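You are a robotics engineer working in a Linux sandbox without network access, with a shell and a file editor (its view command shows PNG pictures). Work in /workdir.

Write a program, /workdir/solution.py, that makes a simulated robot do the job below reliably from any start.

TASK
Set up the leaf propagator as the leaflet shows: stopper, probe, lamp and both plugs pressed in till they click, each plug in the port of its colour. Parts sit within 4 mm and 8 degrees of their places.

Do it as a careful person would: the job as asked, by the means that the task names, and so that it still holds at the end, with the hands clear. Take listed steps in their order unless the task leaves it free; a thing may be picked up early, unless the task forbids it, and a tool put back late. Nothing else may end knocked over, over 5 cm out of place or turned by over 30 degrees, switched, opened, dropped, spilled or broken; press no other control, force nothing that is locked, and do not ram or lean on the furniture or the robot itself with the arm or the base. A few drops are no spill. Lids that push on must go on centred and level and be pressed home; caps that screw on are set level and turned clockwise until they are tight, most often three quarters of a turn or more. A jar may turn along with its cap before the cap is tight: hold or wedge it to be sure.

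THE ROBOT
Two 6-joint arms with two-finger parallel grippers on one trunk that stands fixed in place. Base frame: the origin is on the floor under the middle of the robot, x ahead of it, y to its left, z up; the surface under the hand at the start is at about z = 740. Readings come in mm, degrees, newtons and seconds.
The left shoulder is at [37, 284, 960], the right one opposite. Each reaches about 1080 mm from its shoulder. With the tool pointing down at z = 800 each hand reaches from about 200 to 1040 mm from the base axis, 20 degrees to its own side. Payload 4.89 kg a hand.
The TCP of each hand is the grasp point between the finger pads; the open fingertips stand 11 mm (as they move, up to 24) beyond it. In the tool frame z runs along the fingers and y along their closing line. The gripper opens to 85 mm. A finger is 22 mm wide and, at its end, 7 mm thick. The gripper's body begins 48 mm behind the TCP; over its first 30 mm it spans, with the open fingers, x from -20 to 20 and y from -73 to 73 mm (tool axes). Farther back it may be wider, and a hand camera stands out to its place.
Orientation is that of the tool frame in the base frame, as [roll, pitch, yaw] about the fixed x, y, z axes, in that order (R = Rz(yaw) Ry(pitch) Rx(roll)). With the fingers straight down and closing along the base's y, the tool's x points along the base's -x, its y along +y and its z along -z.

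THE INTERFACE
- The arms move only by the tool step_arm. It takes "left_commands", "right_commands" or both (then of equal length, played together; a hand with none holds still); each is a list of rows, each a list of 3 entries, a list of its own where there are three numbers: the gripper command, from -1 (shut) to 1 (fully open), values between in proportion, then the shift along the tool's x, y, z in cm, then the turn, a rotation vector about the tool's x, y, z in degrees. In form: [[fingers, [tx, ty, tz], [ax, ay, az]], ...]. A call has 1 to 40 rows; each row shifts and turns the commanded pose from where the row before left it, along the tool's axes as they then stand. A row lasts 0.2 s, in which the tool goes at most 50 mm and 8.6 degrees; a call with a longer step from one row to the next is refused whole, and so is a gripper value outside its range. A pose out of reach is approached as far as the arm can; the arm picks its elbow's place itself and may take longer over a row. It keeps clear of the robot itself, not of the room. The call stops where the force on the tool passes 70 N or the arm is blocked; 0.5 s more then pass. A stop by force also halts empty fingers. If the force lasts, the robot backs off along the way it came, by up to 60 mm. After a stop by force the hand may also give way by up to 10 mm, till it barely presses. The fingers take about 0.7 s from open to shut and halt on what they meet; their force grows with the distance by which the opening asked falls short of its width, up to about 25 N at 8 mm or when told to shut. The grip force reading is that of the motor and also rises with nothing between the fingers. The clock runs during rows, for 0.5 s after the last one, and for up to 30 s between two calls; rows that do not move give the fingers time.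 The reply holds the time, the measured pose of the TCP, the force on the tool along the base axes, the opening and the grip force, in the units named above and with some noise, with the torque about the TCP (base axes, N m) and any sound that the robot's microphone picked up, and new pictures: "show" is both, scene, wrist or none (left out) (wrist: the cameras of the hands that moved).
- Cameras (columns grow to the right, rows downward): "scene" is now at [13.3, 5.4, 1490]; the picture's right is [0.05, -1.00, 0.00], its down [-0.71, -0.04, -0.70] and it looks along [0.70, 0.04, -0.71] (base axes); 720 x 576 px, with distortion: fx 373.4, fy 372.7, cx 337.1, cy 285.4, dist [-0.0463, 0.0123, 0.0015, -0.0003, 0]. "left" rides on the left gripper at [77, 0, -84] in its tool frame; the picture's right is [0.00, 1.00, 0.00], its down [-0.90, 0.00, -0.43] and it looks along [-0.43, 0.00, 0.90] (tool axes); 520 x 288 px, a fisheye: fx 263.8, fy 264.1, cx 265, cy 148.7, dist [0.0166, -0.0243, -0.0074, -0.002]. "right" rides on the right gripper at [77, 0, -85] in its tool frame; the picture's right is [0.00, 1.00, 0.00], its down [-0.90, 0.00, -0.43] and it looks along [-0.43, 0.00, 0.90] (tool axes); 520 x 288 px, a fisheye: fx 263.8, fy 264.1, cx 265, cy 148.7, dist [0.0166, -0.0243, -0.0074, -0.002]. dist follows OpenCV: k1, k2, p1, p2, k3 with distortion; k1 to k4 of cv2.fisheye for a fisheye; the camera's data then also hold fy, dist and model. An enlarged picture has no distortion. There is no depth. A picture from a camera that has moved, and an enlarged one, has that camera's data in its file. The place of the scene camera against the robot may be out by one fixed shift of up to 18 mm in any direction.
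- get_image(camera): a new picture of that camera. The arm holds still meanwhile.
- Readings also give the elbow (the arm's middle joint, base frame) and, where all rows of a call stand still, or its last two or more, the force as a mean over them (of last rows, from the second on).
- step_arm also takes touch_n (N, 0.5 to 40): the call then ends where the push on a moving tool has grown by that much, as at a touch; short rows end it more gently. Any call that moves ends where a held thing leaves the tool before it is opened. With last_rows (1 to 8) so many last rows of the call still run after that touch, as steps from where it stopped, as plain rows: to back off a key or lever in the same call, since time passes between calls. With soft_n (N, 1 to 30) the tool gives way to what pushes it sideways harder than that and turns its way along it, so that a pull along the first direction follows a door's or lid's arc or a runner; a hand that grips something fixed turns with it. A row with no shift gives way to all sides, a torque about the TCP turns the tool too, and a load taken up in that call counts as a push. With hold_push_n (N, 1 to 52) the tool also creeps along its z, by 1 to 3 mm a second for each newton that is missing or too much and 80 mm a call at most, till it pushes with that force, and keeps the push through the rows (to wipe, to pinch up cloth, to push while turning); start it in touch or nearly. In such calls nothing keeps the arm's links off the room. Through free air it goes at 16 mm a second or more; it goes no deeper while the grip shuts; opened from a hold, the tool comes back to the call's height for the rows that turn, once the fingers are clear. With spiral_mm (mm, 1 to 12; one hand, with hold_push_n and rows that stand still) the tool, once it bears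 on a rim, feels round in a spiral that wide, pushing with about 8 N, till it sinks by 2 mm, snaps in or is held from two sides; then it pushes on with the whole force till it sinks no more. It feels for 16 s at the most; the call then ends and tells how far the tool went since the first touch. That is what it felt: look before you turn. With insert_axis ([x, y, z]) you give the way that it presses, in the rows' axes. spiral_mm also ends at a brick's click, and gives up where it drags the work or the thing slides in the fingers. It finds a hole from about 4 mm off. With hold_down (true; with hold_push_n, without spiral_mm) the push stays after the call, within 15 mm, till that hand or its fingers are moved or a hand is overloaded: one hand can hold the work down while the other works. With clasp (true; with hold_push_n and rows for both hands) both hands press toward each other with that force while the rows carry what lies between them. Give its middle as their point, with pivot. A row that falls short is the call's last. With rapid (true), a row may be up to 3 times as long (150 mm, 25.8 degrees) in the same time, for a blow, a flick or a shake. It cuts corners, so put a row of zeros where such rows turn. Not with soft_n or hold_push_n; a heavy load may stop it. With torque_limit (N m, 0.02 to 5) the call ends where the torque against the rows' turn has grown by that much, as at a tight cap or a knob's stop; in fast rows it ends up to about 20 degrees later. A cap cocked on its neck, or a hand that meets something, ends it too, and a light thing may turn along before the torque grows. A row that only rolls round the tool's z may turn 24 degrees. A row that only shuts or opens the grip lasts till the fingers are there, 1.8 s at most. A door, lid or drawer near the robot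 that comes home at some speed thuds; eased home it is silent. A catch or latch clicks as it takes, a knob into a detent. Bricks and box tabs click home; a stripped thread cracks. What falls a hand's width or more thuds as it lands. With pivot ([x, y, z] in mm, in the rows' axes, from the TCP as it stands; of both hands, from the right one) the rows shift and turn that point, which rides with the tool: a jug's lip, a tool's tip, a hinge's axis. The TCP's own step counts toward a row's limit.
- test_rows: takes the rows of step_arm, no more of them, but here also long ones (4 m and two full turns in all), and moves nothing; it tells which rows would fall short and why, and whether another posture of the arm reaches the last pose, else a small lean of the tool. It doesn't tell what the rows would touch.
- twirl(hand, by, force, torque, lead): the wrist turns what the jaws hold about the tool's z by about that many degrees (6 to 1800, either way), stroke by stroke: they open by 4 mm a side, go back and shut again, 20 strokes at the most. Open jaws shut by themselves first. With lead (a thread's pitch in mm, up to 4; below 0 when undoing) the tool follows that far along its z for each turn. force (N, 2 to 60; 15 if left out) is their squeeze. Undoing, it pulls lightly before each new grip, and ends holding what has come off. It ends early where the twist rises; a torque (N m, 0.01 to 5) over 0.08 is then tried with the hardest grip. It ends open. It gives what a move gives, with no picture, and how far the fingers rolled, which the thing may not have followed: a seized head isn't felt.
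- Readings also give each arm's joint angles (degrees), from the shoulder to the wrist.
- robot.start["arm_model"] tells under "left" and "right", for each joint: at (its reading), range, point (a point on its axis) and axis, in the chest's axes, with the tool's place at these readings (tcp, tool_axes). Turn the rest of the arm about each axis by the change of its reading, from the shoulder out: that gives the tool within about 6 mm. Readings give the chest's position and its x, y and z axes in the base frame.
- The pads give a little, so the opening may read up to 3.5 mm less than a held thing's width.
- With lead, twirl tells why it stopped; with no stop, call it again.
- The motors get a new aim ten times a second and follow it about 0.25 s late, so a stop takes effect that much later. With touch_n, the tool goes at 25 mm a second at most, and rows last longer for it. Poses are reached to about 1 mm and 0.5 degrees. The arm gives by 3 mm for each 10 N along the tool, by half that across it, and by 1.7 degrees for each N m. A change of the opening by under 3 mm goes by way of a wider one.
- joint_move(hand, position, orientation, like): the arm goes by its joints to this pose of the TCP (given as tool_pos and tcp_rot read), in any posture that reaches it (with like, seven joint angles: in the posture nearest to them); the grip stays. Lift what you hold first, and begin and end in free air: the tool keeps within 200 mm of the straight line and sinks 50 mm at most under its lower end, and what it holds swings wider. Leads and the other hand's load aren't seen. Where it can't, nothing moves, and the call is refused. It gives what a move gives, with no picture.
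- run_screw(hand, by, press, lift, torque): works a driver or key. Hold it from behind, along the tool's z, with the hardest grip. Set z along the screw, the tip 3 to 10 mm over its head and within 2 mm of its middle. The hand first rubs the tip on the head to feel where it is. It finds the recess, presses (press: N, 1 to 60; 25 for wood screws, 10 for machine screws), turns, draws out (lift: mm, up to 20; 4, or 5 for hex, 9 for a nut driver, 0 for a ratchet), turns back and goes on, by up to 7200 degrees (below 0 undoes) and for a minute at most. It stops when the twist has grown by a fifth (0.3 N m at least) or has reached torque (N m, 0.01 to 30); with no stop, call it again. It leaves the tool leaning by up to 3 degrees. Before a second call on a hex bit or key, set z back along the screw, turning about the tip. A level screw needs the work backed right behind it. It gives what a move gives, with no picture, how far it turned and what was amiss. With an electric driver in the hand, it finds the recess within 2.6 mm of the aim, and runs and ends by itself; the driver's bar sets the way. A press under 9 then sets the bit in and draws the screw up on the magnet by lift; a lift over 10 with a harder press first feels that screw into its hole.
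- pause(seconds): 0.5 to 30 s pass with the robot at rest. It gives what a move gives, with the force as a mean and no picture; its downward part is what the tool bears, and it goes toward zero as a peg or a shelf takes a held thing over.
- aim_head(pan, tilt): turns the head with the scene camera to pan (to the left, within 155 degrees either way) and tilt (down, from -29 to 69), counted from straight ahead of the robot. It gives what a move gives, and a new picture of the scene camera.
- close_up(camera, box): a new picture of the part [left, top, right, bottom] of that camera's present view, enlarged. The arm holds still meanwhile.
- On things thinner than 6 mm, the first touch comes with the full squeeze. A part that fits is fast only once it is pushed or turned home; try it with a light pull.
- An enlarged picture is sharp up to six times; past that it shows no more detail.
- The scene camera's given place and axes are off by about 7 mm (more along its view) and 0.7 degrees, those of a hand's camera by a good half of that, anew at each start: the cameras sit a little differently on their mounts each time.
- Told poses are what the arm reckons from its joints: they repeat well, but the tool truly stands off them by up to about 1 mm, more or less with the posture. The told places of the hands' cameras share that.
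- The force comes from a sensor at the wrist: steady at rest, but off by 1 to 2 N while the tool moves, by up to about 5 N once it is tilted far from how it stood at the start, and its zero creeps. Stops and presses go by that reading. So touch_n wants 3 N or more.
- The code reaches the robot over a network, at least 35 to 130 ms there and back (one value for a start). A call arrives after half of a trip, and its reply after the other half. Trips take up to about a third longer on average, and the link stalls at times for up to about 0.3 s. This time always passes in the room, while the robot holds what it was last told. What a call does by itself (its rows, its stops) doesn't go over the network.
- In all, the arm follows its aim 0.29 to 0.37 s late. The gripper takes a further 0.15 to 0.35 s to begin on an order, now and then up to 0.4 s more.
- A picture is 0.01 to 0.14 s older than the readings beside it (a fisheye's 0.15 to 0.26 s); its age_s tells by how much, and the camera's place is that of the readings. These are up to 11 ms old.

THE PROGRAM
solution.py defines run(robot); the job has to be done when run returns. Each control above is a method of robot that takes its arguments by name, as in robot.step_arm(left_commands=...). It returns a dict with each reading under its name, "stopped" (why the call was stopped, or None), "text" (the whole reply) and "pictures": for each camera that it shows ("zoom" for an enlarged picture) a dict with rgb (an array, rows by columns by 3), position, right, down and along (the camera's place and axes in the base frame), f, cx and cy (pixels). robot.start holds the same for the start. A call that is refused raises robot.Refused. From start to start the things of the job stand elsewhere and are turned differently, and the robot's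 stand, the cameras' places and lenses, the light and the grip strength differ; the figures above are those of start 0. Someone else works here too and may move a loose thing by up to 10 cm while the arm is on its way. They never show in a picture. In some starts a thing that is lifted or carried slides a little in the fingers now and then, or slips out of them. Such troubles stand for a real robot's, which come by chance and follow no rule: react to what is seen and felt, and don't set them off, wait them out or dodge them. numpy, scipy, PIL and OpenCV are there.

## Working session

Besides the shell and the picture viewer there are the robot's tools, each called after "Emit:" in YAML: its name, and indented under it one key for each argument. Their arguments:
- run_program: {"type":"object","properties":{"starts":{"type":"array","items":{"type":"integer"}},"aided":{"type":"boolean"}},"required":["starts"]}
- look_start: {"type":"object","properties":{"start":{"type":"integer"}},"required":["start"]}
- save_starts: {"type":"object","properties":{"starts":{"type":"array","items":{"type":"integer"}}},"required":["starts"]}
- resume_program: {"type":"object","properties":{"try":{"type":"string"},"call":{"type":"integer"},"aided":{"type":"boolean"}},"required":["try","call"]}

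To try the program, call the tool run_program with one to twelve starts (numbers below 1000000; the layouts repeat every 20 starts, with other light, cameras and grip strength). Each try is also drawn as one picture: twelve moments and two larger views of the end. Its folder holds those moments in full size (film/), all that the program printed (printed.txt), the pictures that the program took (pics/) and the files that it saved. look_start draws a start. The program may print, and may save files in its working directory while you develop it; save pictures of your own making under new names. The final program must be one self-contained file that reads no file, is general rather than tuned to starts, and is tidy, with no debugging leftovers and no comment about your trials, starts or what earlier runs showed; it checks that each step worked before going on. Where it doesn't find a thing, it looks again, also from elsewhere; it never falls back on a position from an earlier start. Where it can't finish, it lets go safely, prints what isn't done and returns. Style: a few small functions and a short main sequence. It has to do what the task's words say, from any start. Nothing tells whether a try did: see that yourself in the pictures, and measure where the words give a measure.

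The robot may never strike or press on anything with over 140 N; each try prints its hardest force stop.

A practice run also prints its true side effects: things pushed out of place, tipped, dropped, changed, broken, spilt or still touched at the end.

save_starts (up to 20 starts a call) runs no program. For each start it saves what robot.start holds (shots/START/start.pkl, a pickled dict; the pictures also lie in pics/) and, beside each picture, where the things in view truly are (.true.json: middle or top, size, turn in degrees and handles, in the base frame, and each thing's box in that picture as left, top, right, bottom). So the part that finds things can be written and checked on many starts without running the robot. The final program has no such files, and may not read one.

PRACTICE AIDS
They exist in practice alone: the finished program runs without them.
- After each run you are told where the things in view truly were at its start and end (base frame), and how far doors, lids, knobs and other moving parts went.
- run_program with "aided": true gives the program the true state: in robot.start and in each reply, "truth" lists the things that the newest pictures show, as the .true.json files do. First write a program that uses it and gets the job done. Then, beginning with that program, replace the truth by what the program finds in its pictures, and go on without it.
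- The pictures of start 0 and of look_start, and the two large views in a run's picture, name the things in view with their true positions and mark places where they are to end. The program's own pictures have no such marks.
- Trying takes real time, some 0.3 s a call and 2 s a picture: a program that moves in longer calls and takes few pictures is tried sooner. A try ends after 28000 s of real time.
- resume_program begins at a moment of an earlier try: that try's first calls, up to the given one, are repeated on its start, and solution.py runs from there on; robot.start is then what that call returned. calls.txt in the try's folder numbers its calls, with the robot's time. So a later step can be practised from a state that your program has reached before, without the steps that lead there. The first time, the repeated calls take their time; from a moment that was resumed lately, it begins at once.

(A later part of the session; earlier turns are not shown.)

```bash
cd /workdir/dev; cat d_parts.py e_bench.py
```

```text
# ---------------------------------------------------------------- the parts

SIDES = ((1, 0), (0, 1), (-1, 0), (0, -1))
WELL, SOCKET, BLUE_PORT, YELLOW_PORT = (-35.25, -13.55), (-35.25, 76.6), (78.1, -43.6), (78.1, 31.6)
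FLOOR, LEDGE, DECK, ROOF, VENT = 12.0, 22.0, 30.0, 62.0, 71.0
SPARE_HOLE = (17.6, -12.0, 32.0)
SPAN = 395.0  # how far apart the ends of a lead can be without one pulling at the other
HOLES = [(31 * a, 31 * b) for a, b in product((-1, 1), repeat=2)]
UPRIGHT, LYING = np.eye(4), turn("y", -90)


def around(colour, out, along, across, weight, skew=0):
    """Four like patches about the middle of a pattern."""
    return [(colour, a * out - b * skew, b * out + a * skew, *((across, along) if a else (along, across)), weight) for a, b in SIDES]


def block(w, h, low, high, x=0.0, y=0.0):
    return box((x - w / 2, x + w / 2), (y - h / 2, y + h / 2), (low, high))


def from_above(tips, spins, leans, beyond=0):
    """Poses of the fingertips that come down on each of the tip poses, or beyond it, turned and leaning in each way."""
    return [T @ turn("z", spin) @ shift(z=11 * np.sin(np.radians(abs(lean))) / 2) @ DOWN @ turn("y", lean) @ shift(z=beyond)
            for T, spin, lean in product(tips, spins, leans)]


@dataclass(eq=False)
class Part:
    """A thing on the bench. Its frame is upright, with the origin on the face that it rests on when it is in place."""
    name: str
    boxes: list
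    marks: list = ()                # its pattern of colours, as seen from above
    level: float = 0.0              # the height of that pattern over the bench
    period: tuple = (0, 360)        # the turns under which it looks different
    shapes: tuple = ()              # its outlines, each with the colour inside it
    paint: tuple = ()               # its coloured solids
    rests: tuple = (UPRIGHT,)       # the attitudes in which it may lie
    tips: list = ()                 # where the fingertips may take it
    depth: float = 0.0              # how far it sinks into its place
    clicks: bool = False
    tied: object = None             # the part at the other end of its lead
    pose: np.ndarray = None
    views: tuple = ()               # the close views that have shown it in this pose
    failures: int = 0
    missed: tuple = ()              # the plans by which it could not be taken
    tangled: bool = False           # its lead lies where the fingers would take it
    tries: int = 0                  # how often it has been offered to its catch
    fast: bool = False              # seen in its place or, if it is to click, heard to

    @cached_property
    def size(self):
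        return np.linalg.norm(np.ptp(corners(self.boxes), axis=0)) / 2

    @cached_property
    def coat(self):
        """For each of its colours, points on its surface and their normals."""
        pieces = [(colour, *surface(points, 300 // len(self.paint))) for points, colour in self.paint]
        return [(colour, *(np.vstack([piece[k] for piece in pieces if piece[0] == colour]) for k in (1, 2)))
                for colour in dict.fromkeys(colour for _, colour in self.paint)]

    @cached_property
    def feet(self):
        """Points with which it may touch what it rests on."""
        solids = [points for points, _ in self.shapes if is_solid(points)] if self.rests[1:] else [corners([b]) for b in self.boxes]
        return np.vstack([np.vstack([points[::len(points) // 50 + 1], surface(points, 120 // len(solids))[0]]) for points in solids])

    @property
    def middle(self):
        points = corners(self.boxes)
        return apply(self.pose, (points.min(0) + points.max(0)) / 2)

    @property
    def lying(self):
        return self.pose is not None and abs(self.pose[2, 2]) < 0.8

    def standing(self, view, count=1):
        """Scores and poses that the part may have if it stands on the bench."""
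        found = search(view, self.marks, TABLE + self.level, self.period, count) if self.marks else []
        return [(score, T @ shift(z=-self.level)) for score, T in found]

    def settle(self, T, *views):
        """The pose near T that fits the views, and how well it fits."""
        tilt = 1.5 if T[2, 2] > 0.998 else 4
        pivot = pose(corners(self.boxes).mean(0), T[:3, :3].T)
        return fit(views, self.shapes, T, [6, 6, 1, tilt, tilt, 8], 4 + self.size / 25, pivot)

    def orient(self, view):
        """Settles what the outlines leave open about the pose."""

    def snagged(self, view):
        return False

    def holds(self):
        """Poses of the fingertips on the part, each with the part's width there."""
        return self.tips

    def spins(self):
        """The turns that make no difference in its place."""
        return range(0, 360, self.period[1])


class Peg(Part):
    """A round handle with a pin. If it stands, its lead leaves it along its x; if it lies, x is up."""

    def __init__(self, name, colour, width, length, pin, lead=None):
        thick, depth = max(d for d, _ in pin), max(z for _, z in pin)
        handle = solid(disc(width - 2, 0), disc(width, 1.2), disc(width, length - 1.4), disc(width - 2.6, length))
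        super().__init__(name, [block(width * 0.85, width * 0.85, 0, length), block(thick, thick, -depth, 0)], depth=depth, clicks=True,
                         shapes=((handle, colour), (solid(*(disc(d, -z) for d, z in pin)), "any")), paint=((handle, colour),),
                         rests=(UPRIGHT, LYING, turn("y", -90 + np.degrees(np.arctan2((width - pin[-1][0]) / 2, depth + 4))), turn("y", 180)))
        self.colour, self.width, self.length, self.lead = colour, width, length, lead

    def settle(self, T, *views):
        """On a level face a peg lies flat or with its pin down; the rim of its handle keeps its height."""
        free, share = super().settle(T, *views)
        plumb = apply(T, self.length / 3 * UP) + (np.arange(9, -9, -0.2)[:, None] - self.width / 2) * UP
        ground = plumb[(distance(plumb, views[-1].covers) < 0) | (plumb[:, 2] < TABLE), 2]
        if abs(T[2, 2]) > 0.5 or not 0 < len(ground) < len(plumb):
            return free, share
        eye, level = views[-1].pose[:3, 3], ground[0] + self.width / 2
        frame = pose(eye + (T[:3, 3] - eye) * (level - eye[2]) / min(T[2, 3] - eye[2], -1)) @ turn("z", heading(-T[:, 2]))
        best = max((fit(views, self.shapes, frame @ rest, [6, 6, 0.3, 0.1, 3, 8], 5, inv(rest)) for rest in self.rests[1:3]), key=second)
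        return best if best[1] > share - 0.15 else (free, share)

    def orient(self, view):
        turns = [self.pose @ turn("z", spin) for spin in range(0, 360, 3)]
        if self.lying:
            self.pose = max(turns, key=lambda T: T[2, 0])
        elif self.lead:
            line = np.linspace([self.width, 0, self.lead], [self.width + 14, 0, self.lead - 2], 8)
            self.pose = turns[sample(view.colours[self.colour], view.project(np.array([apply(T, line) for T in turns]))).sum(1).argmax()]

    def snagged(self, view):
        """Whether the peg lies with its lead along the back of its handle."""
        if not (self.lying and self.lead):
            return False
        beside = [[(1, side * (self.width / 2 + y), z) for side in (-1, 1) for y in range(3, 12)] for z in np.linspace(self.lead + 5, self.length + 2, 8)]
        return sample(view.colours[self.colour], view.project(apply(self.pose, beside))).max(1).mean() > 0.52

    def holds(self):
        spins = (-30, -15, 0, 15, 30, 150, 165, 180, 195, 210) if self.lead else range(0, 360, 20)
        if self.pose[2, 2] > 0.8:
            tips = from_above([shift(z=max(5, self.length - 20))], spins, (0, -20, 20, -35, 35))
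        elif self.pose[2, 2] < -0.8:
            tips = from_above([shift(z=self.length - 4) @ turn("x", 180)], spins, (-45, 45))
        else:
            sink, edge = self.width / 2 - 1.5, self.lead + 3 if self.lead else 2
            tips = [slanted(sink, edge, lean) for lean in (15, 25, 35, 45, 55)]
            tips += from_above([shift(1.5 - sink, 0, z) @ turn("y", 90) for z in (self.length - 7, -1.5)], (0, 180), (0, -20, 20, -40, 40, -55, 55))
            middles = [shift(1.5 - sink, y, (self.length - self.depth) / 2) @ turn("y", 90) for y in (0, -6, 6)]
            return wide(self.width, tips) + wide(self.length + self.depth, from_above(middles, (90, 270), (0, -20, 20, -40, 40)))
        return wide(self.width, tips)

    def spins(self):
        return range(0, 360, 20)


def slanted(drop, edge, lean):
    """Fingertips that lean back over a lying peg: they sink by drop below its axis and end at edge on it."""
    sine, cosine = np.sin(np.radians(lean)), np.cos(np.radians(lean))
    corner = pose([-drop, 0, edge + drop * cosine / sine], np.array([[0, 0, -1], [0, -1, 0], [-1, 0, 0]]))
    return corner @ turn("y", lean) @ shift(8.5)


def wide(width, tips):
    return [(T, width) for T in tips]


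def base_part():
    x, y = WELL
    return Part("base", [block(226, 183, 0, FLOOR), box((-113, x - 60), (-91.5, 91.5), (0, DECK)), box((x + 60, 113), (-91.5, 91.5), (0, DECK)),
                         box((-113, 113), (-91.5, y - 60), (0, DECK)), box((-113, 113), (y + 60, 91.5), (0, DECK))],
                [("white", 0, 0, 220, 176, 1), ("blue", *BLUE_PORT, 14, 14, 0.5), ("yellow", *YELLOW_PORT, 14, 14, 0.5),
                 ("white", 0, 100, 220, 12, -0.3), ("white", 122, 0, 12, 176, -0.3), ("white", -122, 0, 12, 176, -0.3)], DECK,
                shapes=((rect(226, 183, DECK), "bright"), (rect(135, 135, DECK, *WELL), "any"), (rect(16.8, 10.5, DECK, *SOCKET), "any"),
                        (disc(21.6, DECK, *BLUE_PORT), "blue"), (disc(21.6, DECK, *YELLOW_PORT), "yellow")))


def grid_part():
    bars = [placed(turn("z", spin), [block(116, thick, 0, 20, 0, y)])[0] for spin in (0, 90) for y, thick in ((-54.25, 7.5), (0, 23), (54.25, 7.5))]
    return Part("grid", bars,
                around("grey", 30, 16, 50, 1) + around("black", 54, 112, 6, 0.5) + around("black", 70, 112, 12, -0.7)
                + around("black", 31, 34, 34, -0.3, 31), 20, (0, 90),
                shapes=((rect(116, 116, 20), "any"), *((rect(39, 39, 20, *hole), "any") for hole in HOLES)),
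                paint=tuple((corners([bar]), "black") for bar in bars), depth=DECK - FLOOR,
                tips=wide(23, from_above([turn("z", spin) @ shift(31, 0, 13) for spin in range(0, 360, 90)], (0, 180), (0, -15, 15, -28, 28), 8)))


def cell_part():
    pot = (solid(rect(40, 40, 40), rect(32, 32, 0)), "pot")
    tips = from_above([shift(z=25)], range(0, 360, 90), (0, -20, 20)) + from_above([shift(z=22)], range(0, 360, 90), (-40, 40, -55, 55, -90, 90, -135, 135))
    cell = Part("cell", [block(40, 40, 20, 44), block(35, 35, 0, 20), block(30, 30, 44, 49)],
                [("table", 0, 0, 34, 34, -3), ("pot", 0, 0, 64, 64, 2), ("pot", 0, 0, 24, 24, -2)]
                + around("dark", 14, 7, 7, 1) + around("bright", 9, 8, 8, 1, 9), 42, (0, 90),
                shapes=(pot, (rect(37.3, 37.3, 40), "dark")), paint=(pot,), rests=(UPRIGHT, turn("y", -84.3), turn("y", -84.3), turn("y", 180)),
                tips=wide(40, tips), depth=20)
    normals = cell.coat[0][2]
    normals[unit(normals)[:, 2] > 0.9] = 0
    return cell


def dome_part():
    rings = tuple((solid(disc(21, VENT, x), disc(21, ROOF, x)), colour) for x, colour in ((-40, "red"), (40, "blue")))
    return Part("dome", [block(132, 132, 0, ROOF), block(31, 12, ROOF, 80), block(18, 18, ROOF, VENT, -40), block(18, 18, ROOF, VENT, 40)],
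                [("red", -40, 0, 20, 20, 1), ("blue", 40, 0, 20, 20, 1), ("white", 0, 0, 28, 10, 0.3)], 70,
                shapes=((rect(131.6, 131.6, ROOF), "any"), *rings, (disc(9.7, VENT, -40), "any"), (disc(9.7, VENT, 40), "any")), paint=rings,
                tips=wide(12, from_above([shift(z=65)], (0, 180), (0, -20, 20))), depth=40)


def lamp_part():
    post, head, tenon = block(21.8, 15, 0, 149.8), block(33.7, 116.8, 136, 149.2, 0, -66.7), block(16, 10, -20, 0)
    shapes = ((bevelled(post, 1.6), "yellow"), (bevelled(head, 1.9), "yellow"), (corners([tenon]), "yellow"))
    tips = [T @ turn("z", spin) for T in from_above([shift(0, 5, 122)], (90,), (0, 20)) for spin in (0, 180)]
    tips = wide(22, tips + from_above([shift(0, 0, 90)], (90, 270), (-45, 45, -90, 90)))
    tips += wide(15, from_above([shift(z=z) for z in (60, 90)], (0, 180), (-45, 45, -60, 60, -90, 90)))
    return Part("lamp", [post, head, tenon], shapes=shapes, paint=shapes[:2], tips=tips, depth=20, clicks=True,
                rests=(UPRIGHT, turn("y", -87), turn("y", 87), turn("x", -90), turn("x", 180)))


def furniture():
    """The parts block, the leaflet and the wall along the bench's right edge."""
    wood = [("wood", x, y, 64, 36, 1) for x in (-102, -34, 34, 102) for y in (-20, 20)]
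    wood += [("wood", 0, s * 62, 270, 16, -2) for s in (-1, 1)] + [("wood", s * 155, 0, 16, 76, -2) for s in (-1, 1)]
    paper = [("grey", 0, 14, 410, 22, 1), ("grey", 0, -10, 410, 16, -1), ("print", 0, 100, 380, 100, 1), ("table", -232, 5, 24, 20, 0.3),
             ("grey", -195, 10, 24, 16, 0.3), ("grey", 195, 10, 24, 16, 0.3), ("table", 232, 5, 24, 20, 0.1)]
    lean = turn("x", -30)
    sheet = placed(lean, [box((-215, 215), (0, 40), (0, 300))])
    wall, edge = [box((-1500, 1500), (5, 300), (-100, 1000))], [("table", 0, -16, 300, 28, 1), ("table", 0, 16, 300, 28, -1), ("grey", 0, 16, 300, 28, 1)]
    return [Part("parts block", [block(275, 80, 0, 32)], wood, 16, (-180, 0),
                 shapes=((corners([block(275, 80, 0, 32)]), "wood"), (disc(9.7, 0) + SPARE_HOLE, "-wood"))),
            Part("leaflet", sheet, paper, 0, (-130, -50), shapes=((apply(lean @ turn("x", 90), rect(424, 300, 0, 0, 150)), "bright"),)),
            Part("wall", wall, edge, 0, (174, 187))]


# ---------------------------------------------------------------- the bench: what stands where, and ways through it

OVERVIEW = [([620, 270, TABLE], 400), ([680, -20, TABLE], 300), ([680, -340, TABLE], 420)]
SURE = 0.55


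class Bench:
    def __init__(self, robot):
        self.link = Link(robot)
        self.arms = [Arm(self.link, side) for side in ("left", "right")]
        self.base, self.grid, self.dome, self.lamp = base_part(), grid_part(), dome_part(), lamp_part()
        self.cells, self.furniture = [cell_part() for _ in HOLES], furniture()
        self.block = self.furniture[0]
        self.stopper = Peg("stopper", "red", 18.8, 16, [(9, 0), (9, 11)])
        self.probe = Peg("probe", "blue", 16, 30, [(9, 0), (9, 16), (3.5, 24)], lead=13)
        self.blue_plug, self.yellow_plug = (Peg(f"{colour} plug", colour, 14, 26, [(5, 0), (5, 10), (3, 13)], lead=12) for colour in ("blue", "yellow"))
        for a, b in ((self.probe, self.blue_plug), (self.lamp, self.yellow_plug)):
            a.tied, b.tied = b, a
        self.pegs = [self.stopper, self.yellow_plug, self.blue_plug, self.probe]
        self.things = [self.base, *self.furniture, self.grid, self.dome, self.lamp, *self.cells, *self.pegs]
        self.views = []

    def standing(self, *but):
        """All that is known to stand on the bench."""
        but = (*but, *(arm.load for arm in self.arms))
        return [thing for thing in self.things if thing.pose is not None and thing not in but]

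    def boxes(self, *but):
        return [b for thing in self.standing(*but) for b in placed(thing.pose, thing.boxes)]

    def obstacles(self, arm, *but):
        other = next(other for other in self.arms if other is not arm)
        return self.boxes(*but) + [block(4000, 4000, 0, TABLE), *placed(pose(other.rest[:3, 3]), [block(220, 160, -20, 400)])]

    def floor(self, part):
        """A function that gives, for points, the height of what the part would rest on there."""
        heights = np.full((1400, 1800), TABLE, np.float32)
        tops = [corners([(middle, half - [1, 1, 0])]) for middle, half in self.boxes(part, self.lamp, *self.pegs, *self.furniture[1:])]
        for points in sorted(tops, key=lambda points: points[:, 2].max()):
            cv2.fillConvexPoly(heights, cv2.convexHull((points[:, 1::-1] + [900, 0]).astype(np.int32)), float(np.sort(points[:, 2])[4:].mean()))
        return lambda points: heights[points[..., 0].astype(int).clip(0, 1399), (points[..., 1] + 900).astype(int).clip(0, 1799)]

    def by_nearness(self, point):
        return sorted(self.arms, key=lambda arm: np.linalg.norm(arm.shoulder - point))

    def travel(self, arm, goal):
        """Takes the hand to the goal by the shortest clear way: straight, over things or round them on the near side."""
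        for other in self.arms:
            if other is not arm and gap(other.pose, other.rest) > 20:
                self.travel(other, other.rest)
        here, obstacles, load, cloud = arm.pose, self.obstacles(arm), arm.load, arm.cloud
        if np.abs(here - goal)[:3, :3].max() < 0.02 and gap(here, goal) < 2:
            return
        low, high = sorted((here[2, 3], goal[2, 3]))
        levels = [*np.arange(low + 40, high, 60), *(high + rise for rise in (0, 30, 70, 120, 180, 260))]
        routes = [[goal]] + [[shift(-back, 0, level - T[2, 3]) @ T for T, back in zip((here, goal), backs)] + [goal]
                             for level in levels for backs in product((0, 60, 120, 200, 300), repeat=2)]
        lengths = [sum(map(gap, [here] + route, route)) / 100 for route in routes]
        if load and load.tied and load.tied.pose is not None:
            lengths += np.array([max(SPAN, *(gap(T @ arm.held, load.tied.pose) for T in route)) / 8 for route in routes])
        least, best = np.inf, None
        for length, route in sorted(zip(lengths, routes), key=first):
            if length < least:
                poses = [T for A, B in zip([here] + route, route) for T in arm.path(A, B, 25) if gap(T, here) > 1 or T is goal]
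                cost = length + arm.crowding(poses, cloud, obstacles)
                least, best = min((least, best), (cost, route), key=first)
        if best is None:
            raise Trouble(f"no clear way for the {arm.side} hand")
        arm.reach(*(T for before, T in zip([here] + best, best) if gap(T, before) > 1 or not np.allclose(T, before, atol=0.02) or T is goal),
                  stride=25 if load else 45)

    def viewpoints(self, arm, centre, ranges, but=None, roll=0):
        """Poses of the hand from which its camera sees the centre, the best first. A lying peg is best seen from the side."""
        obstacles, covers, cloud, found = self.obstacles(arm), self.boxes(self.dome, but is not self.lamp and but), hand(OPEN), []
        marks = centre + np.array([(20 * a, 20 * b, 0) for a, b in SIDES + ((0, 0),)])
        for yaw, lean, away in product(range(0, 360, 20), (0, 20, -20), ranges):
            T = pose(centre) @ turn("z", yaw) @ DOWN @ turn("y", lean) @ pose(-away * MOUNT[:3, 2] - MOUNT[:3, 3])
            cost = 20 * arm.crowding([T], cloud, obstacles) + abs(arm.roll(T) - roll) / 60 + abs(lean) / 30 + away / 200
            if but in self.pegs and but.lying:
                cost -= 5 * abs((T @ MOUNT)[:3, 2] @ unit(np.cross(but.pose[:3, 2], UP)))
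            if cost < np.inf:
                found.append((cost + 6 * hidden((T @ MOUNT)[:3, 3], marks, covers).mean(), T))
        return [T for _, T in sorted(found, key=first)]

    def visit(self, centre, ranges, but=None, roll=0, arms=None):
        """Brings a hand's camera to see the centre and returns that arm."""
        for arm in arms or self.by_nearness(centre):
            for T in self.viewpoints(arm, centre, ranges, but, roll)[:3]:
                with suppress(Trouble):
                    self.travel(arm, T)
                    return arm
        raise Trouble("no hand can get a view")

    def overview(self):
        for arm in self.arms:
            self.travel(arm, arm.rest)
        self.views = self.link.overview(OVERVIEW)
        return self.views

    def guesses(self, part, view):
        """Lists of poses that the part may have in the view: first standing on the bench, then in any attitude."""
        yield [T for score, T in part.standing(view, 5 if part in self.cells else 1) if score > 0.2]
        if part.paint:
            known = [(apply(thing.pose, points), colour) for thing in self.standing(part) for points, colour in thing.shapes]
            yield hunt(view, part, self.floor(part), known)

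    def vacant(self, part, T):
        """Whether nothing else is where the part would be."""
        return distance(apply(T, corners(part.boxes[:1]).mean(0, keepdims=True)), self.boxes(part, *self.furniture[1:]))[0] > 2

    def odds(self, part, view, T, share):
        """The share of the part's outline that fits, less allowances for being cut off by the picture or lying oddly."""
        odd = (T[2, 2] < 0.9) * (0.05 + 0.15 * (T[2, 3] > TABLE + 25)) + 0.1 * (T[2, 2] < -0.9)
        return (share * min(1, 1.25 * view.inside(view.project(apply(T, part.feet))).mean()) - odd) * self.vacant(part, T)

    def matches(self, part, view, known=()):
        """How well the part fits the view in each of its likely poses, the best first."""
        view, found = view.behind(self.boxes(part)), []
        for bonus, poses in zip((0.1, 0.05, 0), chain([known], self.guesses(part, view))):
            found += [(self.odds(part, view, T, share + bonus), T) for T, share in (part.settle(T, view) for T in poses)]
            if any(odds > 0.8 for odds, _ in found):
                break
        return ranked(found)

    def recognise(self, part, view, least):
        """Sets the part's pose to the one that fits the view best; tells whether any does."""
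        share, T = self.matches(part, view, [part.pose])[0]
        if share >= least:
            part.pose, part.views = T, (view.behind(self.boxes(part)),)
            part.orient(view)
        return share >= least

    def check(self, arm, part):
        """Looks at the part from where the hand is, closely and if need be more widely; tells whether it is there."""
        if self.recognise(part, arm.look(part.middle, part.size + 20), SURE):
            return True
        return (self.recognise(part, arm.look(part.middle, part.size + 120), 0.35)
                and self.recognise(part, arm.look(part.middle, part.size + 20), SURE))

    def inspect(self, part):
        """Goes to look at the part where it is thought to be; tells whether it is there."""
        with suppress(Trouble):
            return self.check(self.visit(part.middle, (190 + part.size, 260 + part.size), part), part)
        return False

    def spot(self, part, views):
        """Up to three places where the part may be in wide views, the likeliest first."""
        found = [(score, T) for view in views for score, T in part.standing(view, 5 if part in self.cells else 1)
                 if not part.paint or score > 0.25 and self.vacant(part, T)]
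        places = []
        for score, T in ranked(found or [item for view in views for item in self.matches(part, view) if item[0] > 0.3]):
            if all(gap(T, other) > 2 * part.size for other in places):
                places.append(T)
        return places[:3]

    def traces(self, part):
        """Poses at which to look for the part: the last known one, then what wider and wider looks suggest."""
        near = next(thing.middle for thing in (part, self.block, self.base) if thing.pose is not None) * [1, 1, 0] + (TABLE + 20) * UP
        yield from self.spot(part, self.views)[:2] if part.pose is None else [part.pose]
        sweep = [self.base.pose[:3, 3] + [x, y, 0] for x, y in product((170, 0, -170), (-440, -220, 0, 220, 440))]
        for k, centre in enumerate([near, near] + sorted(sweep, key=lambda spot: np.linalg.norm(spot - near))):
            with suppress(Trouble):
                yield from self.spot(part, [self.visit(centre, (340, 420), part, 100 * (-1) ** k).look(centre, 190)])[:2]
            if k == 0:
                yield from self.spot(part, self.overview())

    def find(self, part):
        """Finds the part's pose with a hand's camera."""
        if part.pose is not None and not part.lying and any(arm.sees(part.middle) and self.check(arm, part) for arm in self.arms):
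            return
        for part.pose in self.traces(part):
            if self.inspect(part):
                return
        part.pose = None
        raise Trouble(f"the {part.name} is nowhere to be seen")

    def spare(self, part):
        """Poses for the part on a free spot of the bench nearby, each with a cost. A peg should point along its lead, drawn straight."""
        spots, boxes = self.base.pose[:3, 3] + [(x, y, 20) for x in range(-260, 200, 20) for y in range(-420, 420, 20)], self.boxes(part)
        cost = np.linalg.norm(spots - part.middle, axis=1) / 200 + np.maximum(460 - spots[:, 0], 0) / 20 + RANDOM.uniform(0, part.failures / 2, len(spots))
        cost -= np.minimum(distance(spots, boxes) - part.size, 110) / 15 + np.minimum(distance(spots + 150 * UP, boxes), 220) / 30
        ahead, found = np.array([1.0, 0, 0]), []
        if part.tied and part.tied.pose is not None:
            slack = SPAN - 55 - np.linalg.norm((spots - part.tied.middle)[:, :2], axis=1)
            cost += np.maximum(slack / 50, -slack / 10)
            ahead = unit(ahead / 2 + unit(part.tied.middle - spots[cost.argmin()]))
        for (k, rest), yaw in product(enumerate(part.rests[part.clicks:3]), range(0, 360, 30)):
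            T = turn("z", yaw) @ rest
            points = apply(T, part.feet)
            T = shift(*(spots[cost.argmin()] - points.mean(0))[:2], TABLE - points[:, 2].min()) @ T
            found.append((8 * (T[2, 2] < 0.9) * (1.6 + T[:3, 2] @ ahead), T))
        return found

    def correct_head(self, true, views=()):
        """Moves all that the head has seen so that the base comes to its true pose."""
        change = true @ inv(self.base.pose)
        self.link.correction = change @ self.link.correction
        for seen in [*views, *(thing for thing in self.things if thing.pose is not None)]:
            seen.pose = change @ seen.pose

    def survey(self):
        """Finds roughly where everything stands, with the head's camera."""
        for arm in self.arms:
            arm.reach(arm.rest)
        views = self.overview()
        guesses = [(score, T, view) for view in views for score, T in self.base.standing(view)]
        score, T, view = max(guesses, key=lambda item: item[0] * item[2].f)
        if score < 0.5:
            raise Trouble("the base is nowhere to be seen")
        T = self.base.pose = fit([view], self.base.shapes, T, [15, 15, 15, 0.5, 0.5, 5], 10)[0]
        self.correct_head(shift(*T[:2, 3], TABLE) @ turn("z", heading(T[:, 0])), views)
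        for thing in [*self.furniture, self.grid, self.dome, self.lamp, *self.cells]:
            thing.pose = next(iter(self.spot(thing, views[-1:] if thing in self.furniture else views)), None)
        for thing in self.furniture[:2]:
            thing.pose = thing.settle(thing.pose, views[-1])[0]

    def calibrate(self, arm, rolls):
        """Finds how the camera sits on the hand, from its own fingers and from the base as seen from three sides."""
        centre, sights, points = apply(self.base.pose, DECK * UP), [], rect(226, 183, DECK)
        for roll in rolls:
            view = self.visit(centre, (330,), self.base, roll * arm.sign, [arm]).look(centre, 200).behind(self.boxes(self.base))
            seen = fit([view], self.base.shapes, self.base.standing(view)[0][1], [10, 10, 10, 1, 1, 3], 10)[0]
            sights.append((view, arm.pose, inv(view.pose) @ seen))
        mount, base, sigma = arm.mount, shift(*seen[:2, 3], TABLE) @ turn("z", heading(seen[:, 0])), [5, 5, 5, 0.6, 0.6, 0.6, 20, 20, 0.5, 0.02, 0.02, 3]
        x = least_squares(lambda x: np.concatenate([x / sigma, *((apply(T @ mount @ nudge(x[:6]) @ seen, points) - apply(base @ nudge(x[6:]), points)).ravel()
                                                                 for _, T, seen in sights)]), np.zeros(12), loss="soft_l1").x
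        fingers_only = copy(view)
        fingers_only.covers = []
        for reach, extra in ((5, []), (2.5, [(fingers_only, OPEN_PADS, lambda x: inv(mount @ nudge(x[:6])))])):
            mount, base = mount @ nudge(x[:6]), base @ nudge(x[6:])
            x, shares = align([(view, self.base.shapes, lambda x, T=T: inv(T @ mount @ nudge(x[:6])) @ base @ nudge(x[6:]))
                               for view, T, _ in sights] + extra, sigma, reach)
        if min(shares[:3]) > 0.5:
            arm.mount, arm.cast = mount @ nudge(x[:6]), tuple(np.mean([view.cast for view, *_ in sights], 0))
            self.correct_head(base @ nudge(x[6:]))
        return min(shares[:3]) > 0.5
```

```bash
cd /workdir/dev; cat f_job.py
```

```text
# ---------------------------------------------------------------- the job

@dataclass
class Plan:
    """Which arm takes a part, how the part then sits in its hand, its width there, the opening before, and where it goes."""
    arm: Arm
    held: np.ndarray
    width: float
    opening: float
    goal: np.ndarray


def lean(T):
    return angle(T[:3, 2], -UP)


def grasps(bench, arm, part):
    """The arm's clear ways of taking the part: cost, the part's pose in the hand, its width there and the opening before."""
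    obstacles, covers = bench.obstacles(arm, part), bench.boxes(part)
    for (tips, width), slack in product(part.holds(), (8,) if part.lying and part.tied else (20, 7)):
        held = inv(tips @ shift(z=-tip(width)))
        T = part.pose @ inv(held)
        if lean(T) < 62:
            cost = arm.crowding([T, T @ shift(z=-30), T @ shift(z=-HOVER), shift(z=part.depth + 30) @ T], hand(width + slack), obstacles)
            cost += 3 * hidden((T @ shift(z=-HOVER) @ MOUNT)[:3, 3], part.middle[None], covers)[0]
            cost += isinstance(part, Peg) * max(0, 30 - angle(apply(inv(held), MOUNT[:3, 3]), UP)) / 5
            cost += 10 * (part.tangled and tips[2, 3] > part.lead) + RANDOM.uniform(0, part.failures)
            cost += sum(0.5 + 2 * np.allclose(held, old.held) for old in part.missed if old.arm is arm)
            if cost < np.inf:
                yield cost + lean(T) / 20 + abs(arm.roll(T)) / 300 + 50 / slack + width / 10, held, width, width + slack


def plan(bench, part, goals):
    """The plan that takes the part to one of the goals (each with a cost) with the most room, or None."""
    options = []
    for rank, arm in enumerate(bench.by_nearness(part.middle)):
        for (cost, held, *widths), (extra, goal) in product(grasps(bench, arm, part), goals):
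            A, B = part.pose @ inv(held), goal @ inv(held)
            if lean(B) < 80:
                twist = np.arccos(np.clip((np.trace(goal[:3, :3].T @ part.pose[:3, :3]) - 1) / 2, -1, 1))
                cost += extra + 2 * rank + twist / 2 + lean(B) / 20 + (abs(arm.roll(B)) + 2 * abs(arm.roll(B) - arm.roll(A))) / 300
                options.append((cost, Plan(arm, held, *widths, goal)))
    least, best, obstacles = np.inf, None, {arm: bench.obstacles(arm, part) for arm in bench.arms}
    for cost, way in sorted(options, key=first)[:1500]:
        if cost < least:
            T = way.goal @ inv(way.held)
            cost += way.arm.crowding([T, T @ shift(z=-60), shift(z=part.depth + 30) @ T], hand(way.width + 9), obstacles[way.arm])
            least, best = min((least, best), (cost, way), key=first)
    return best


def confirm(bench, arm, part):
    """Makes sure that the part is still where it was seen, and refines its pose."""
    view = arm.look(part.middle, part.size + 20).behind(bench.boxes(part))
    (T, share), (joint, joint_share) = part.settle(part.pose, view), part.settle(part.pose, *part.views, view)
    moved = np.linalg.norm(apply(T @ inv(part.pose), part.middle) - part.middle)
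    agreed = joint_share > max(share - 0.1, SURE)
    if not agreed and (share < 0.35 or moved > 6):
        raise Trouble(f"the {part.name} is not where it was")
    part.pose, part.views = (joint, (*part.views, view)) if agreed or moved < 2.5 else (T, (view,))


def pick(bench, part, way):
    """Takes the part and lifts it."""
    arm = way.arm

    def grasp(short=0):
        return part.pose @ inv(way.held) @ shift(z=-short)

    part.missed += (way,)
    arm.grip(way.opening)
    bench.travel(arm, grasp(HOVER))
    confirm(bench, arm, part)
    if not part.tangled and part.failures % 3 < 2 and part.snagged(part.views[-1]):
        part.tangled = True
        raise Trouble(f"the {part.name} has its lead in the fingers' way")
    try:
        arm.reach(grasp(40))
        arm.reach(grasp(), stride=10, touch_n=6)
        confirm(bench, arm, part)
        if gap(arm.pose, grasp()) > 2:
            arm.reach(grasp(), stride=2, touch_n=6)
        x, _, z = (inv(arm.pose) @ grasp())[:3, 3]
        arm.grip(0)
        if not min(map(second, part.holds())) - 5 < arm.width < way.width + 2.5:
            raise Trouble(f"the fingers did not close on the {part.name}")
    except Trouble:
        let_go(arm)
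        raise
    arm.load, arm.held, part.missed, part.tangled = part, shift(x, 0, z) @ way.held, (), False
    arm.reach(shift(z=part.depth + 30) @ arm.pose, stride=8)


def in_hand(arm, view):
    """How well the held part fits the view, and its pose in the hand: as it was taken or, if that doesn't fit, as it has slid."""
    part, pinch = arm.load, arm.pose @ shift(z=tip(arm.width) - 10)
    plain, points = [(points, "any") for points, _ in part.shapes], corners(part.boxes)
    askew = isinstance(part, Peg) and part.lying  # a peg that is taken by its end may swing between the pads

    def settle(start, move, sliding):
        T = pinch @ move @ inv(pinch) @ start
        sigma = np.array([1.5, 0.4, 1.5, 0.4, 2, 0.4]) * (1 if sliding else min(1, part.size / 70)) + askew * np.array([0, 0.3, 0, 2.5, 0, 2.5])
        for shapes, reach in [(part.shapes, 5)] * sliding + [(plain, 1.5 + part.size / 40)]:
            T, share = fit([view], shapes, T, sigma, reach, inv(T) @ pinch)
        slid = np.linalg.norm(apply(T, points) - apply(start, points), axis=1).mean()
        return share - 0.1 * sliding - slid / (40 + part.size), T

    swings = [nudge(np.r_[0, 0, 0, a * arm.held[:3, 0]]) for a in (0, -5, 5)[:3 if askew else 1]]
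    found = [max((settle(arm.pose @ arm.held, swing, False) for swing in swings), key=first)]
    share, T = found[0]
    if share < 0.65 * min(1, len(outline(view, inv(view.pose) @ T, plain)[0]) / 20):
        found += [settle(T, shift(x, 0, z) @ turn("y", a), True) for x, z, a in product((0, -6, 6), (0, -6, 6, 12), (0, -10, 10, -22, 22))]
    share, T = max(found, key=first)
    return share, inv(arm.pose) @ T


def take_aim(bench, arm, holder, target):
    """Looks at how the part sits in the fingers, and at the thing that it is to go into."""
    part = arm.load
    middle = apply(arm.pose @ arm.held @ inv(part.pose), part.middle)
    view = arm.look((apply(target, part.depth * UP * (not part.clicks)) + middle) / 2, part.size + 35)
    pads = placed(arm.pose, fingers(arm.width - 3))
    share, held = in_hand(arm, view.behind(pads).ignoring(placed(target, [block(22, 22, -9, 1)] * isinstance(part, Peg))))
    if share > 0.35:
        arm.held = held
    view = view.behind(bench.boxes(holder) + placed(arm.pose @ arm.held, part.boxes))
    T, share = fit([view], holder.shapes, holder.pose, [1.5, 1.5, 0.3, 0.1, 0.1, 0.5], 2.5)
    if share > 0.4:
        holder.pose = T


def push(arm, force, **options):
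    """Pushes straight down."""
    arm.step([STILL] * 5, hold_push_n=force, insert_axis=(-arm.pose[2, :3]).tolist(), **options)


def sweep(bench, arm, centre, direction):
    """Brushes over a hole in the base with the tip of the held part, to push aside a lead that lies there."""
    poses = [pose(apply(turn("z", direction), [x, 0, z])) @ centre for x, z in ((-12, 5), (-12, 1), (25, 1), (25, 5), (0, 5))]
    if arm.crowding(poses, arm.cloud, bench.obstacles(arm, bench.base)) < np.inf:
        arm.go(*poses, stride=4, touch_n=4)
        arm.reach(poses[-1], stride=4)


def insert(bench, arm, holder, goal):
    """Puts the held part into its place on the holder, presses it till it clicks if it is to, and lets go."""
    part, seat, link = arm.load, inv(holder.pose) @ goal, bench.link
    clicks = part.clicks and holder is not bench.block

    def over(height):
        return shift(z=height) @ holder.pose @ seat @ inv(arm.held)

    def height():
        return arm.pose[2, 3] - over(0)[2, 3]

    bench.travel(arm, over(part.depth + 30))
    latched = link.latched
    for attempt in range(3):
        take_aim(bench, arm, holder, holder.pose @ seat)
        if arm.crowding([over(4), over(part.depth + 20)], hand(round(arm.width)), bench.obstacles(arm)) == np.inf:
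            raise Trouble(f"the {part.name} has turned too far in the fingers")
        arm.reach(over(part.depth + 20), over(part.depth + 5), stride=10)
        if part.tries and clicks and holder is bench.base:
            sweep(bench, arm, over(part.depth), 90 * part.tries)
        part.tries += clicks
        arm.go(over(-3), stride=2, touch_n=4)
        entered = height() < (part.depth / 2 if clicks else 2)
        if arm.holding and link.latched <= latched and not entered:
            push(arm, 20 if clicks else 8, spiral_mm=4 + 2 * attempt)
        elif arm.holding and link.latched <= latched and clicks:
            arm.go(over(-6), stride=1, touch_n=15)
        if not arm.holding:
            break
        if link.latched > latched or entered or (attempt or not clicks) and -4 < height() < 2 + attempt:
            let_go(arm)
            part.fast = link.latched > latched
            return
        arm.reach(shift(z=part.depth + 30 - height()) @ arm.pose, stride=10)
    raise Trouble(f"the {part.name} did not go in")


def set_down(bench, arm, goal):
    """Lowers the held part till it touches, at the goal if there is a way there, and lets go."""
    part, target = arm.load, goal @ inv(arm.held)
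    with suppress(Trouble):
        if arm.holding:
            bench.travel(arm, shift(z=part.depth + 30) @ target)
            arm.reach(shift(z=part.depth + 10) @ target, stride=10)
    if arm.holding:
        arm.go(shift(z=TABLE - arm.pose[2, 3]) @ arm.pose, stride=3, touch_n=4)
    if arm.holding and part.clicks and goal[2, 2] > 0.9 and 5 < gap(arm.pose, target) < part.depth + 5:
        push(arm, 8, spiral_mm=8)
    let_go(arm)


def let_go(arm):
    """Opens the fingers a little and draws the hand back."""
    if arm.load:
        arm.load.pose = arm.pose @ arm.held
        if not arm.holding:
            arm.load.pose[2, 3] = TABLE
    arm.load = None
    arm.grip(max(arm.opening, arm.width + 9))
    arm.go(arm.pose @ shift(z=-60), stride=10)


def press_home(bench, part):
    """Presses on top of a part that stands in its place, with the shut fingers."""
    top = apply(part.pose, corners(part.boxes)[:, 2].max() * UP)
    arm = bench.by_nearness(top)[0]
    poses = [pose(top + (tip(0) + 10) * UP) @ turn("z", yaw) @ DOWN for yaw in range(0, 360, 30)]
    above = min(poses, key=lambda T: arm.crowding([shift(z=-12) @ T], hand(0), bench.obstacles(arm, part)) + abs(arm.roll(T)) / 100)
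    arm.grip(0)
    bench.travel(arm, above)
    latched = bench.link.latched
    if arm.go(shift(z=-16) @ above, stride=2, touch_n=4):
        push(arm, 25)
    arm.go(shift(z=40) @ arm.pose, stride=10)
    part.fast = part.fast or bench.link.latched > latched


def in_place(part, goal):
    tilt, twist = angle(part.pose[:3, 2], UP), angle(goal[:3, 0], part.pose[:3, 0])
    return gap(part.pose, goal) < 3 and tilt < min(np.degrees(3 / part.size) + 1, 7) and (twist < 4 or isinstance(part, Peg))


def haul(bench, arm, part):
    """With the other end of its lead in the hand, lifts a part out of a tight corner and lowers it onto a free spot."""
    spare, obstacles = min(bench.spare(part), key=first)[1], bench.obstacles(arm)
    above = [pose([*xy, TABLE + SPAN + 165], arm.pose[:3, :3]) for xy in np.linspace(part.middle[:2], spare[:2, 3], 20)]
    above = [T for T in above if arm.crowding([T], hand(0), obstacles) < 3]
    if above and not arm.go(above[0], above[-1], shift(z=-160) @ above[-1], stride=10, touch_n=6):
        part.pose = spare


def carry(bench, part, holder, goals, hauling=False):
    """Takes the part to one of its places or, if it lies too awkwardly for that, lays it out anew."""
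    direct = not part.tangled and plan(bench, part, [(0, goal) for goal in goals])
    way = direct or plan(bench, part, bench.spare(part))
    nearer = part is bench.probe and too_short(bench, part.tied, goals[0]) and part.failures < 3
    if nearer or part is bench.probe and not way:
        return park(bench, part.tied, nearer, hauling=not way)
    if part is bench.lamp and in_the_way(bench, bench.blue_plug, goals[0]) and part.failures < 3:
        return park(bench, bench.blue_plug, True)
    if not way:
        raise Trouble(f"no way to take the {part.name}")
    try:
        pick(bench, part, way)
        if hauling:
            haul(bench, way.arm, part.tied)
        if direct:
            insert(bench, way.arm, holder, way.goal)
        elif part.tied:  # high up, the lead hangs free and can't wind round the fingers
            for T in (way.arm.pose, way.goal @ inv(way.held)):
                bench.travel(way.arm, shift(z=max(TABLE + 140 - T[2, 3], 0)) @ T)
    finally:
        if way.arm.load:
            set_down(bench, way.arm, part.pose if direct else way.goal)


def park(bench, plug, nearer, hauling=False):
    """Takes a plug and puts it in the parts block's spare hole, which is nearer to the base, or back where it stood."""
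    bench.inspect(bench.block)
    bench.find(plug)
    hole = bench.block.pose @ shift(*SPARE_HOLE)
    hole = hole if (nearer or plug.lying) and bench.vacant(plug, hole) else plug.pose
    carry(bench, plug, bench.block, [hole @ turn("z", spin) for spin in plug.spins()], hauling)


def too_short(bench, plug, goal):
    """Whether the plug's lead would not reach the goal unless the plug is parked nearer."""
    hole = bench.block.pose @ shift(*SPARE_HOLE)
    return plug.pose is not None and bench.vacant(plug, hole) and gap(plug.pose, goal) > max(SPAN, gap(hole, goal) + 30)


def in_the_way(bench, plug, goal):
    """Whether the plug's lead may run across the goal unless the plug is parked."""
    hole = bench.block.pose @ shift(*SPARE_HOLE)
    return plug.pose is not None and bench.vacant(plug, hole) and gap(plug.pose, hole) > 20 and angle(*((T - plug.tied.pose)[:2, 3] for T in (plug.pose, goal))) < 65


def install(bench, part, holder, seats):
    """Puts a part in one of its seats, and tries again until it is heard to click or seen to be there."""
    pressing = False
    for _ in range(30):
        goals = [holder.pose @ seat @ turn("z", spin) for seat in seats for spin in part.spins()
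                 if all(gap(holder.pose @ seat, other.pose) > 10 for other in bench.standing(part) if other.fast and other.name == part.name)]
        try:
            bench.find(part)
            seated = any(in_place(part, goal) for goal in goals)
            part.fast = seated and (part.fast or not part.clicks)
            pressing = seated and part.clicks and not pressing
            if pressing:
                press_home(bench, part)
            elif not part.fast:
                carry(bench, part, holder, goals)
        except Trouble as trouble:
            print(f"Trying again: {trouble}")
            part.failures += 1
        if part.fast:
            return
    raise Trouble(f"the {part.name} could not be put in its place")


def steps(bench):
    """Each part, the thing that it goes on and its seats there, in the leaflet's order."""
    return [(bench.grid, bench.base, [shift(*WELL, FLOOR)]),
            *((cell, bench.grid, [shift(*hole) for hole in HOLES]) for cell in bench.cells),
            (bench.dome, bench.base, [shift(*WELL, LEDGE)]),
            (bench.stopper, bench.dome, [shift(-40, 0, VENT)]),
            (bench.probe, bench.dome, [shift(40, 0, VENT)]),
            (bench.lamp, bench.base, [shift(*SOCKET, DECK)]),
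            (bench.blue_plug, bench.base, [shift(*BLUE_PORT, DECK)]),
            (bench.yellow_plug, bench.base, [shift(*YELLOW_PORT, DECK)])]


def get_ready(bench):
    """Surveys the bench, calibrates both hands' cameras and looks closely at what stands about the parts block."""
    bench.survey()
    for arm in bench.arms:
        if not any(bench.calibrate(arm, rolls) for rolls in ((-65, 0, 65), (100, 30, -40), (-100, -30, 40))):
            raise Trouble(f"the {arm.side} camera does not show the base clearly")
    bench.inspect(bench.block)
    for part in [bench.lamp, *bench.pegs]:
        with suppress(Trouble):
            bench.find(part)


def run(robot):
    bench = Bench(robot)
    try:
        get_ready(bench)
        for step in steps(bench):
            install(bench, *step)
        catches = [step for step in steps(bench) if step[0].clicks]
        for step in catches:
            if bench.link.latched < len(catches):  # one of them was heard to spring open again
                install(bench, *step)
    except Trouble as trouble:
        print(f"Stopped: {trouble}")
    for arm in bench.arms:
        with suppress(Trouble):
            bench.travel(arm, arm.rest)
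    print("Not done:", ", ".join(part.name for part, *_ in steps(bench) if not part.fast) or "nothing")
```

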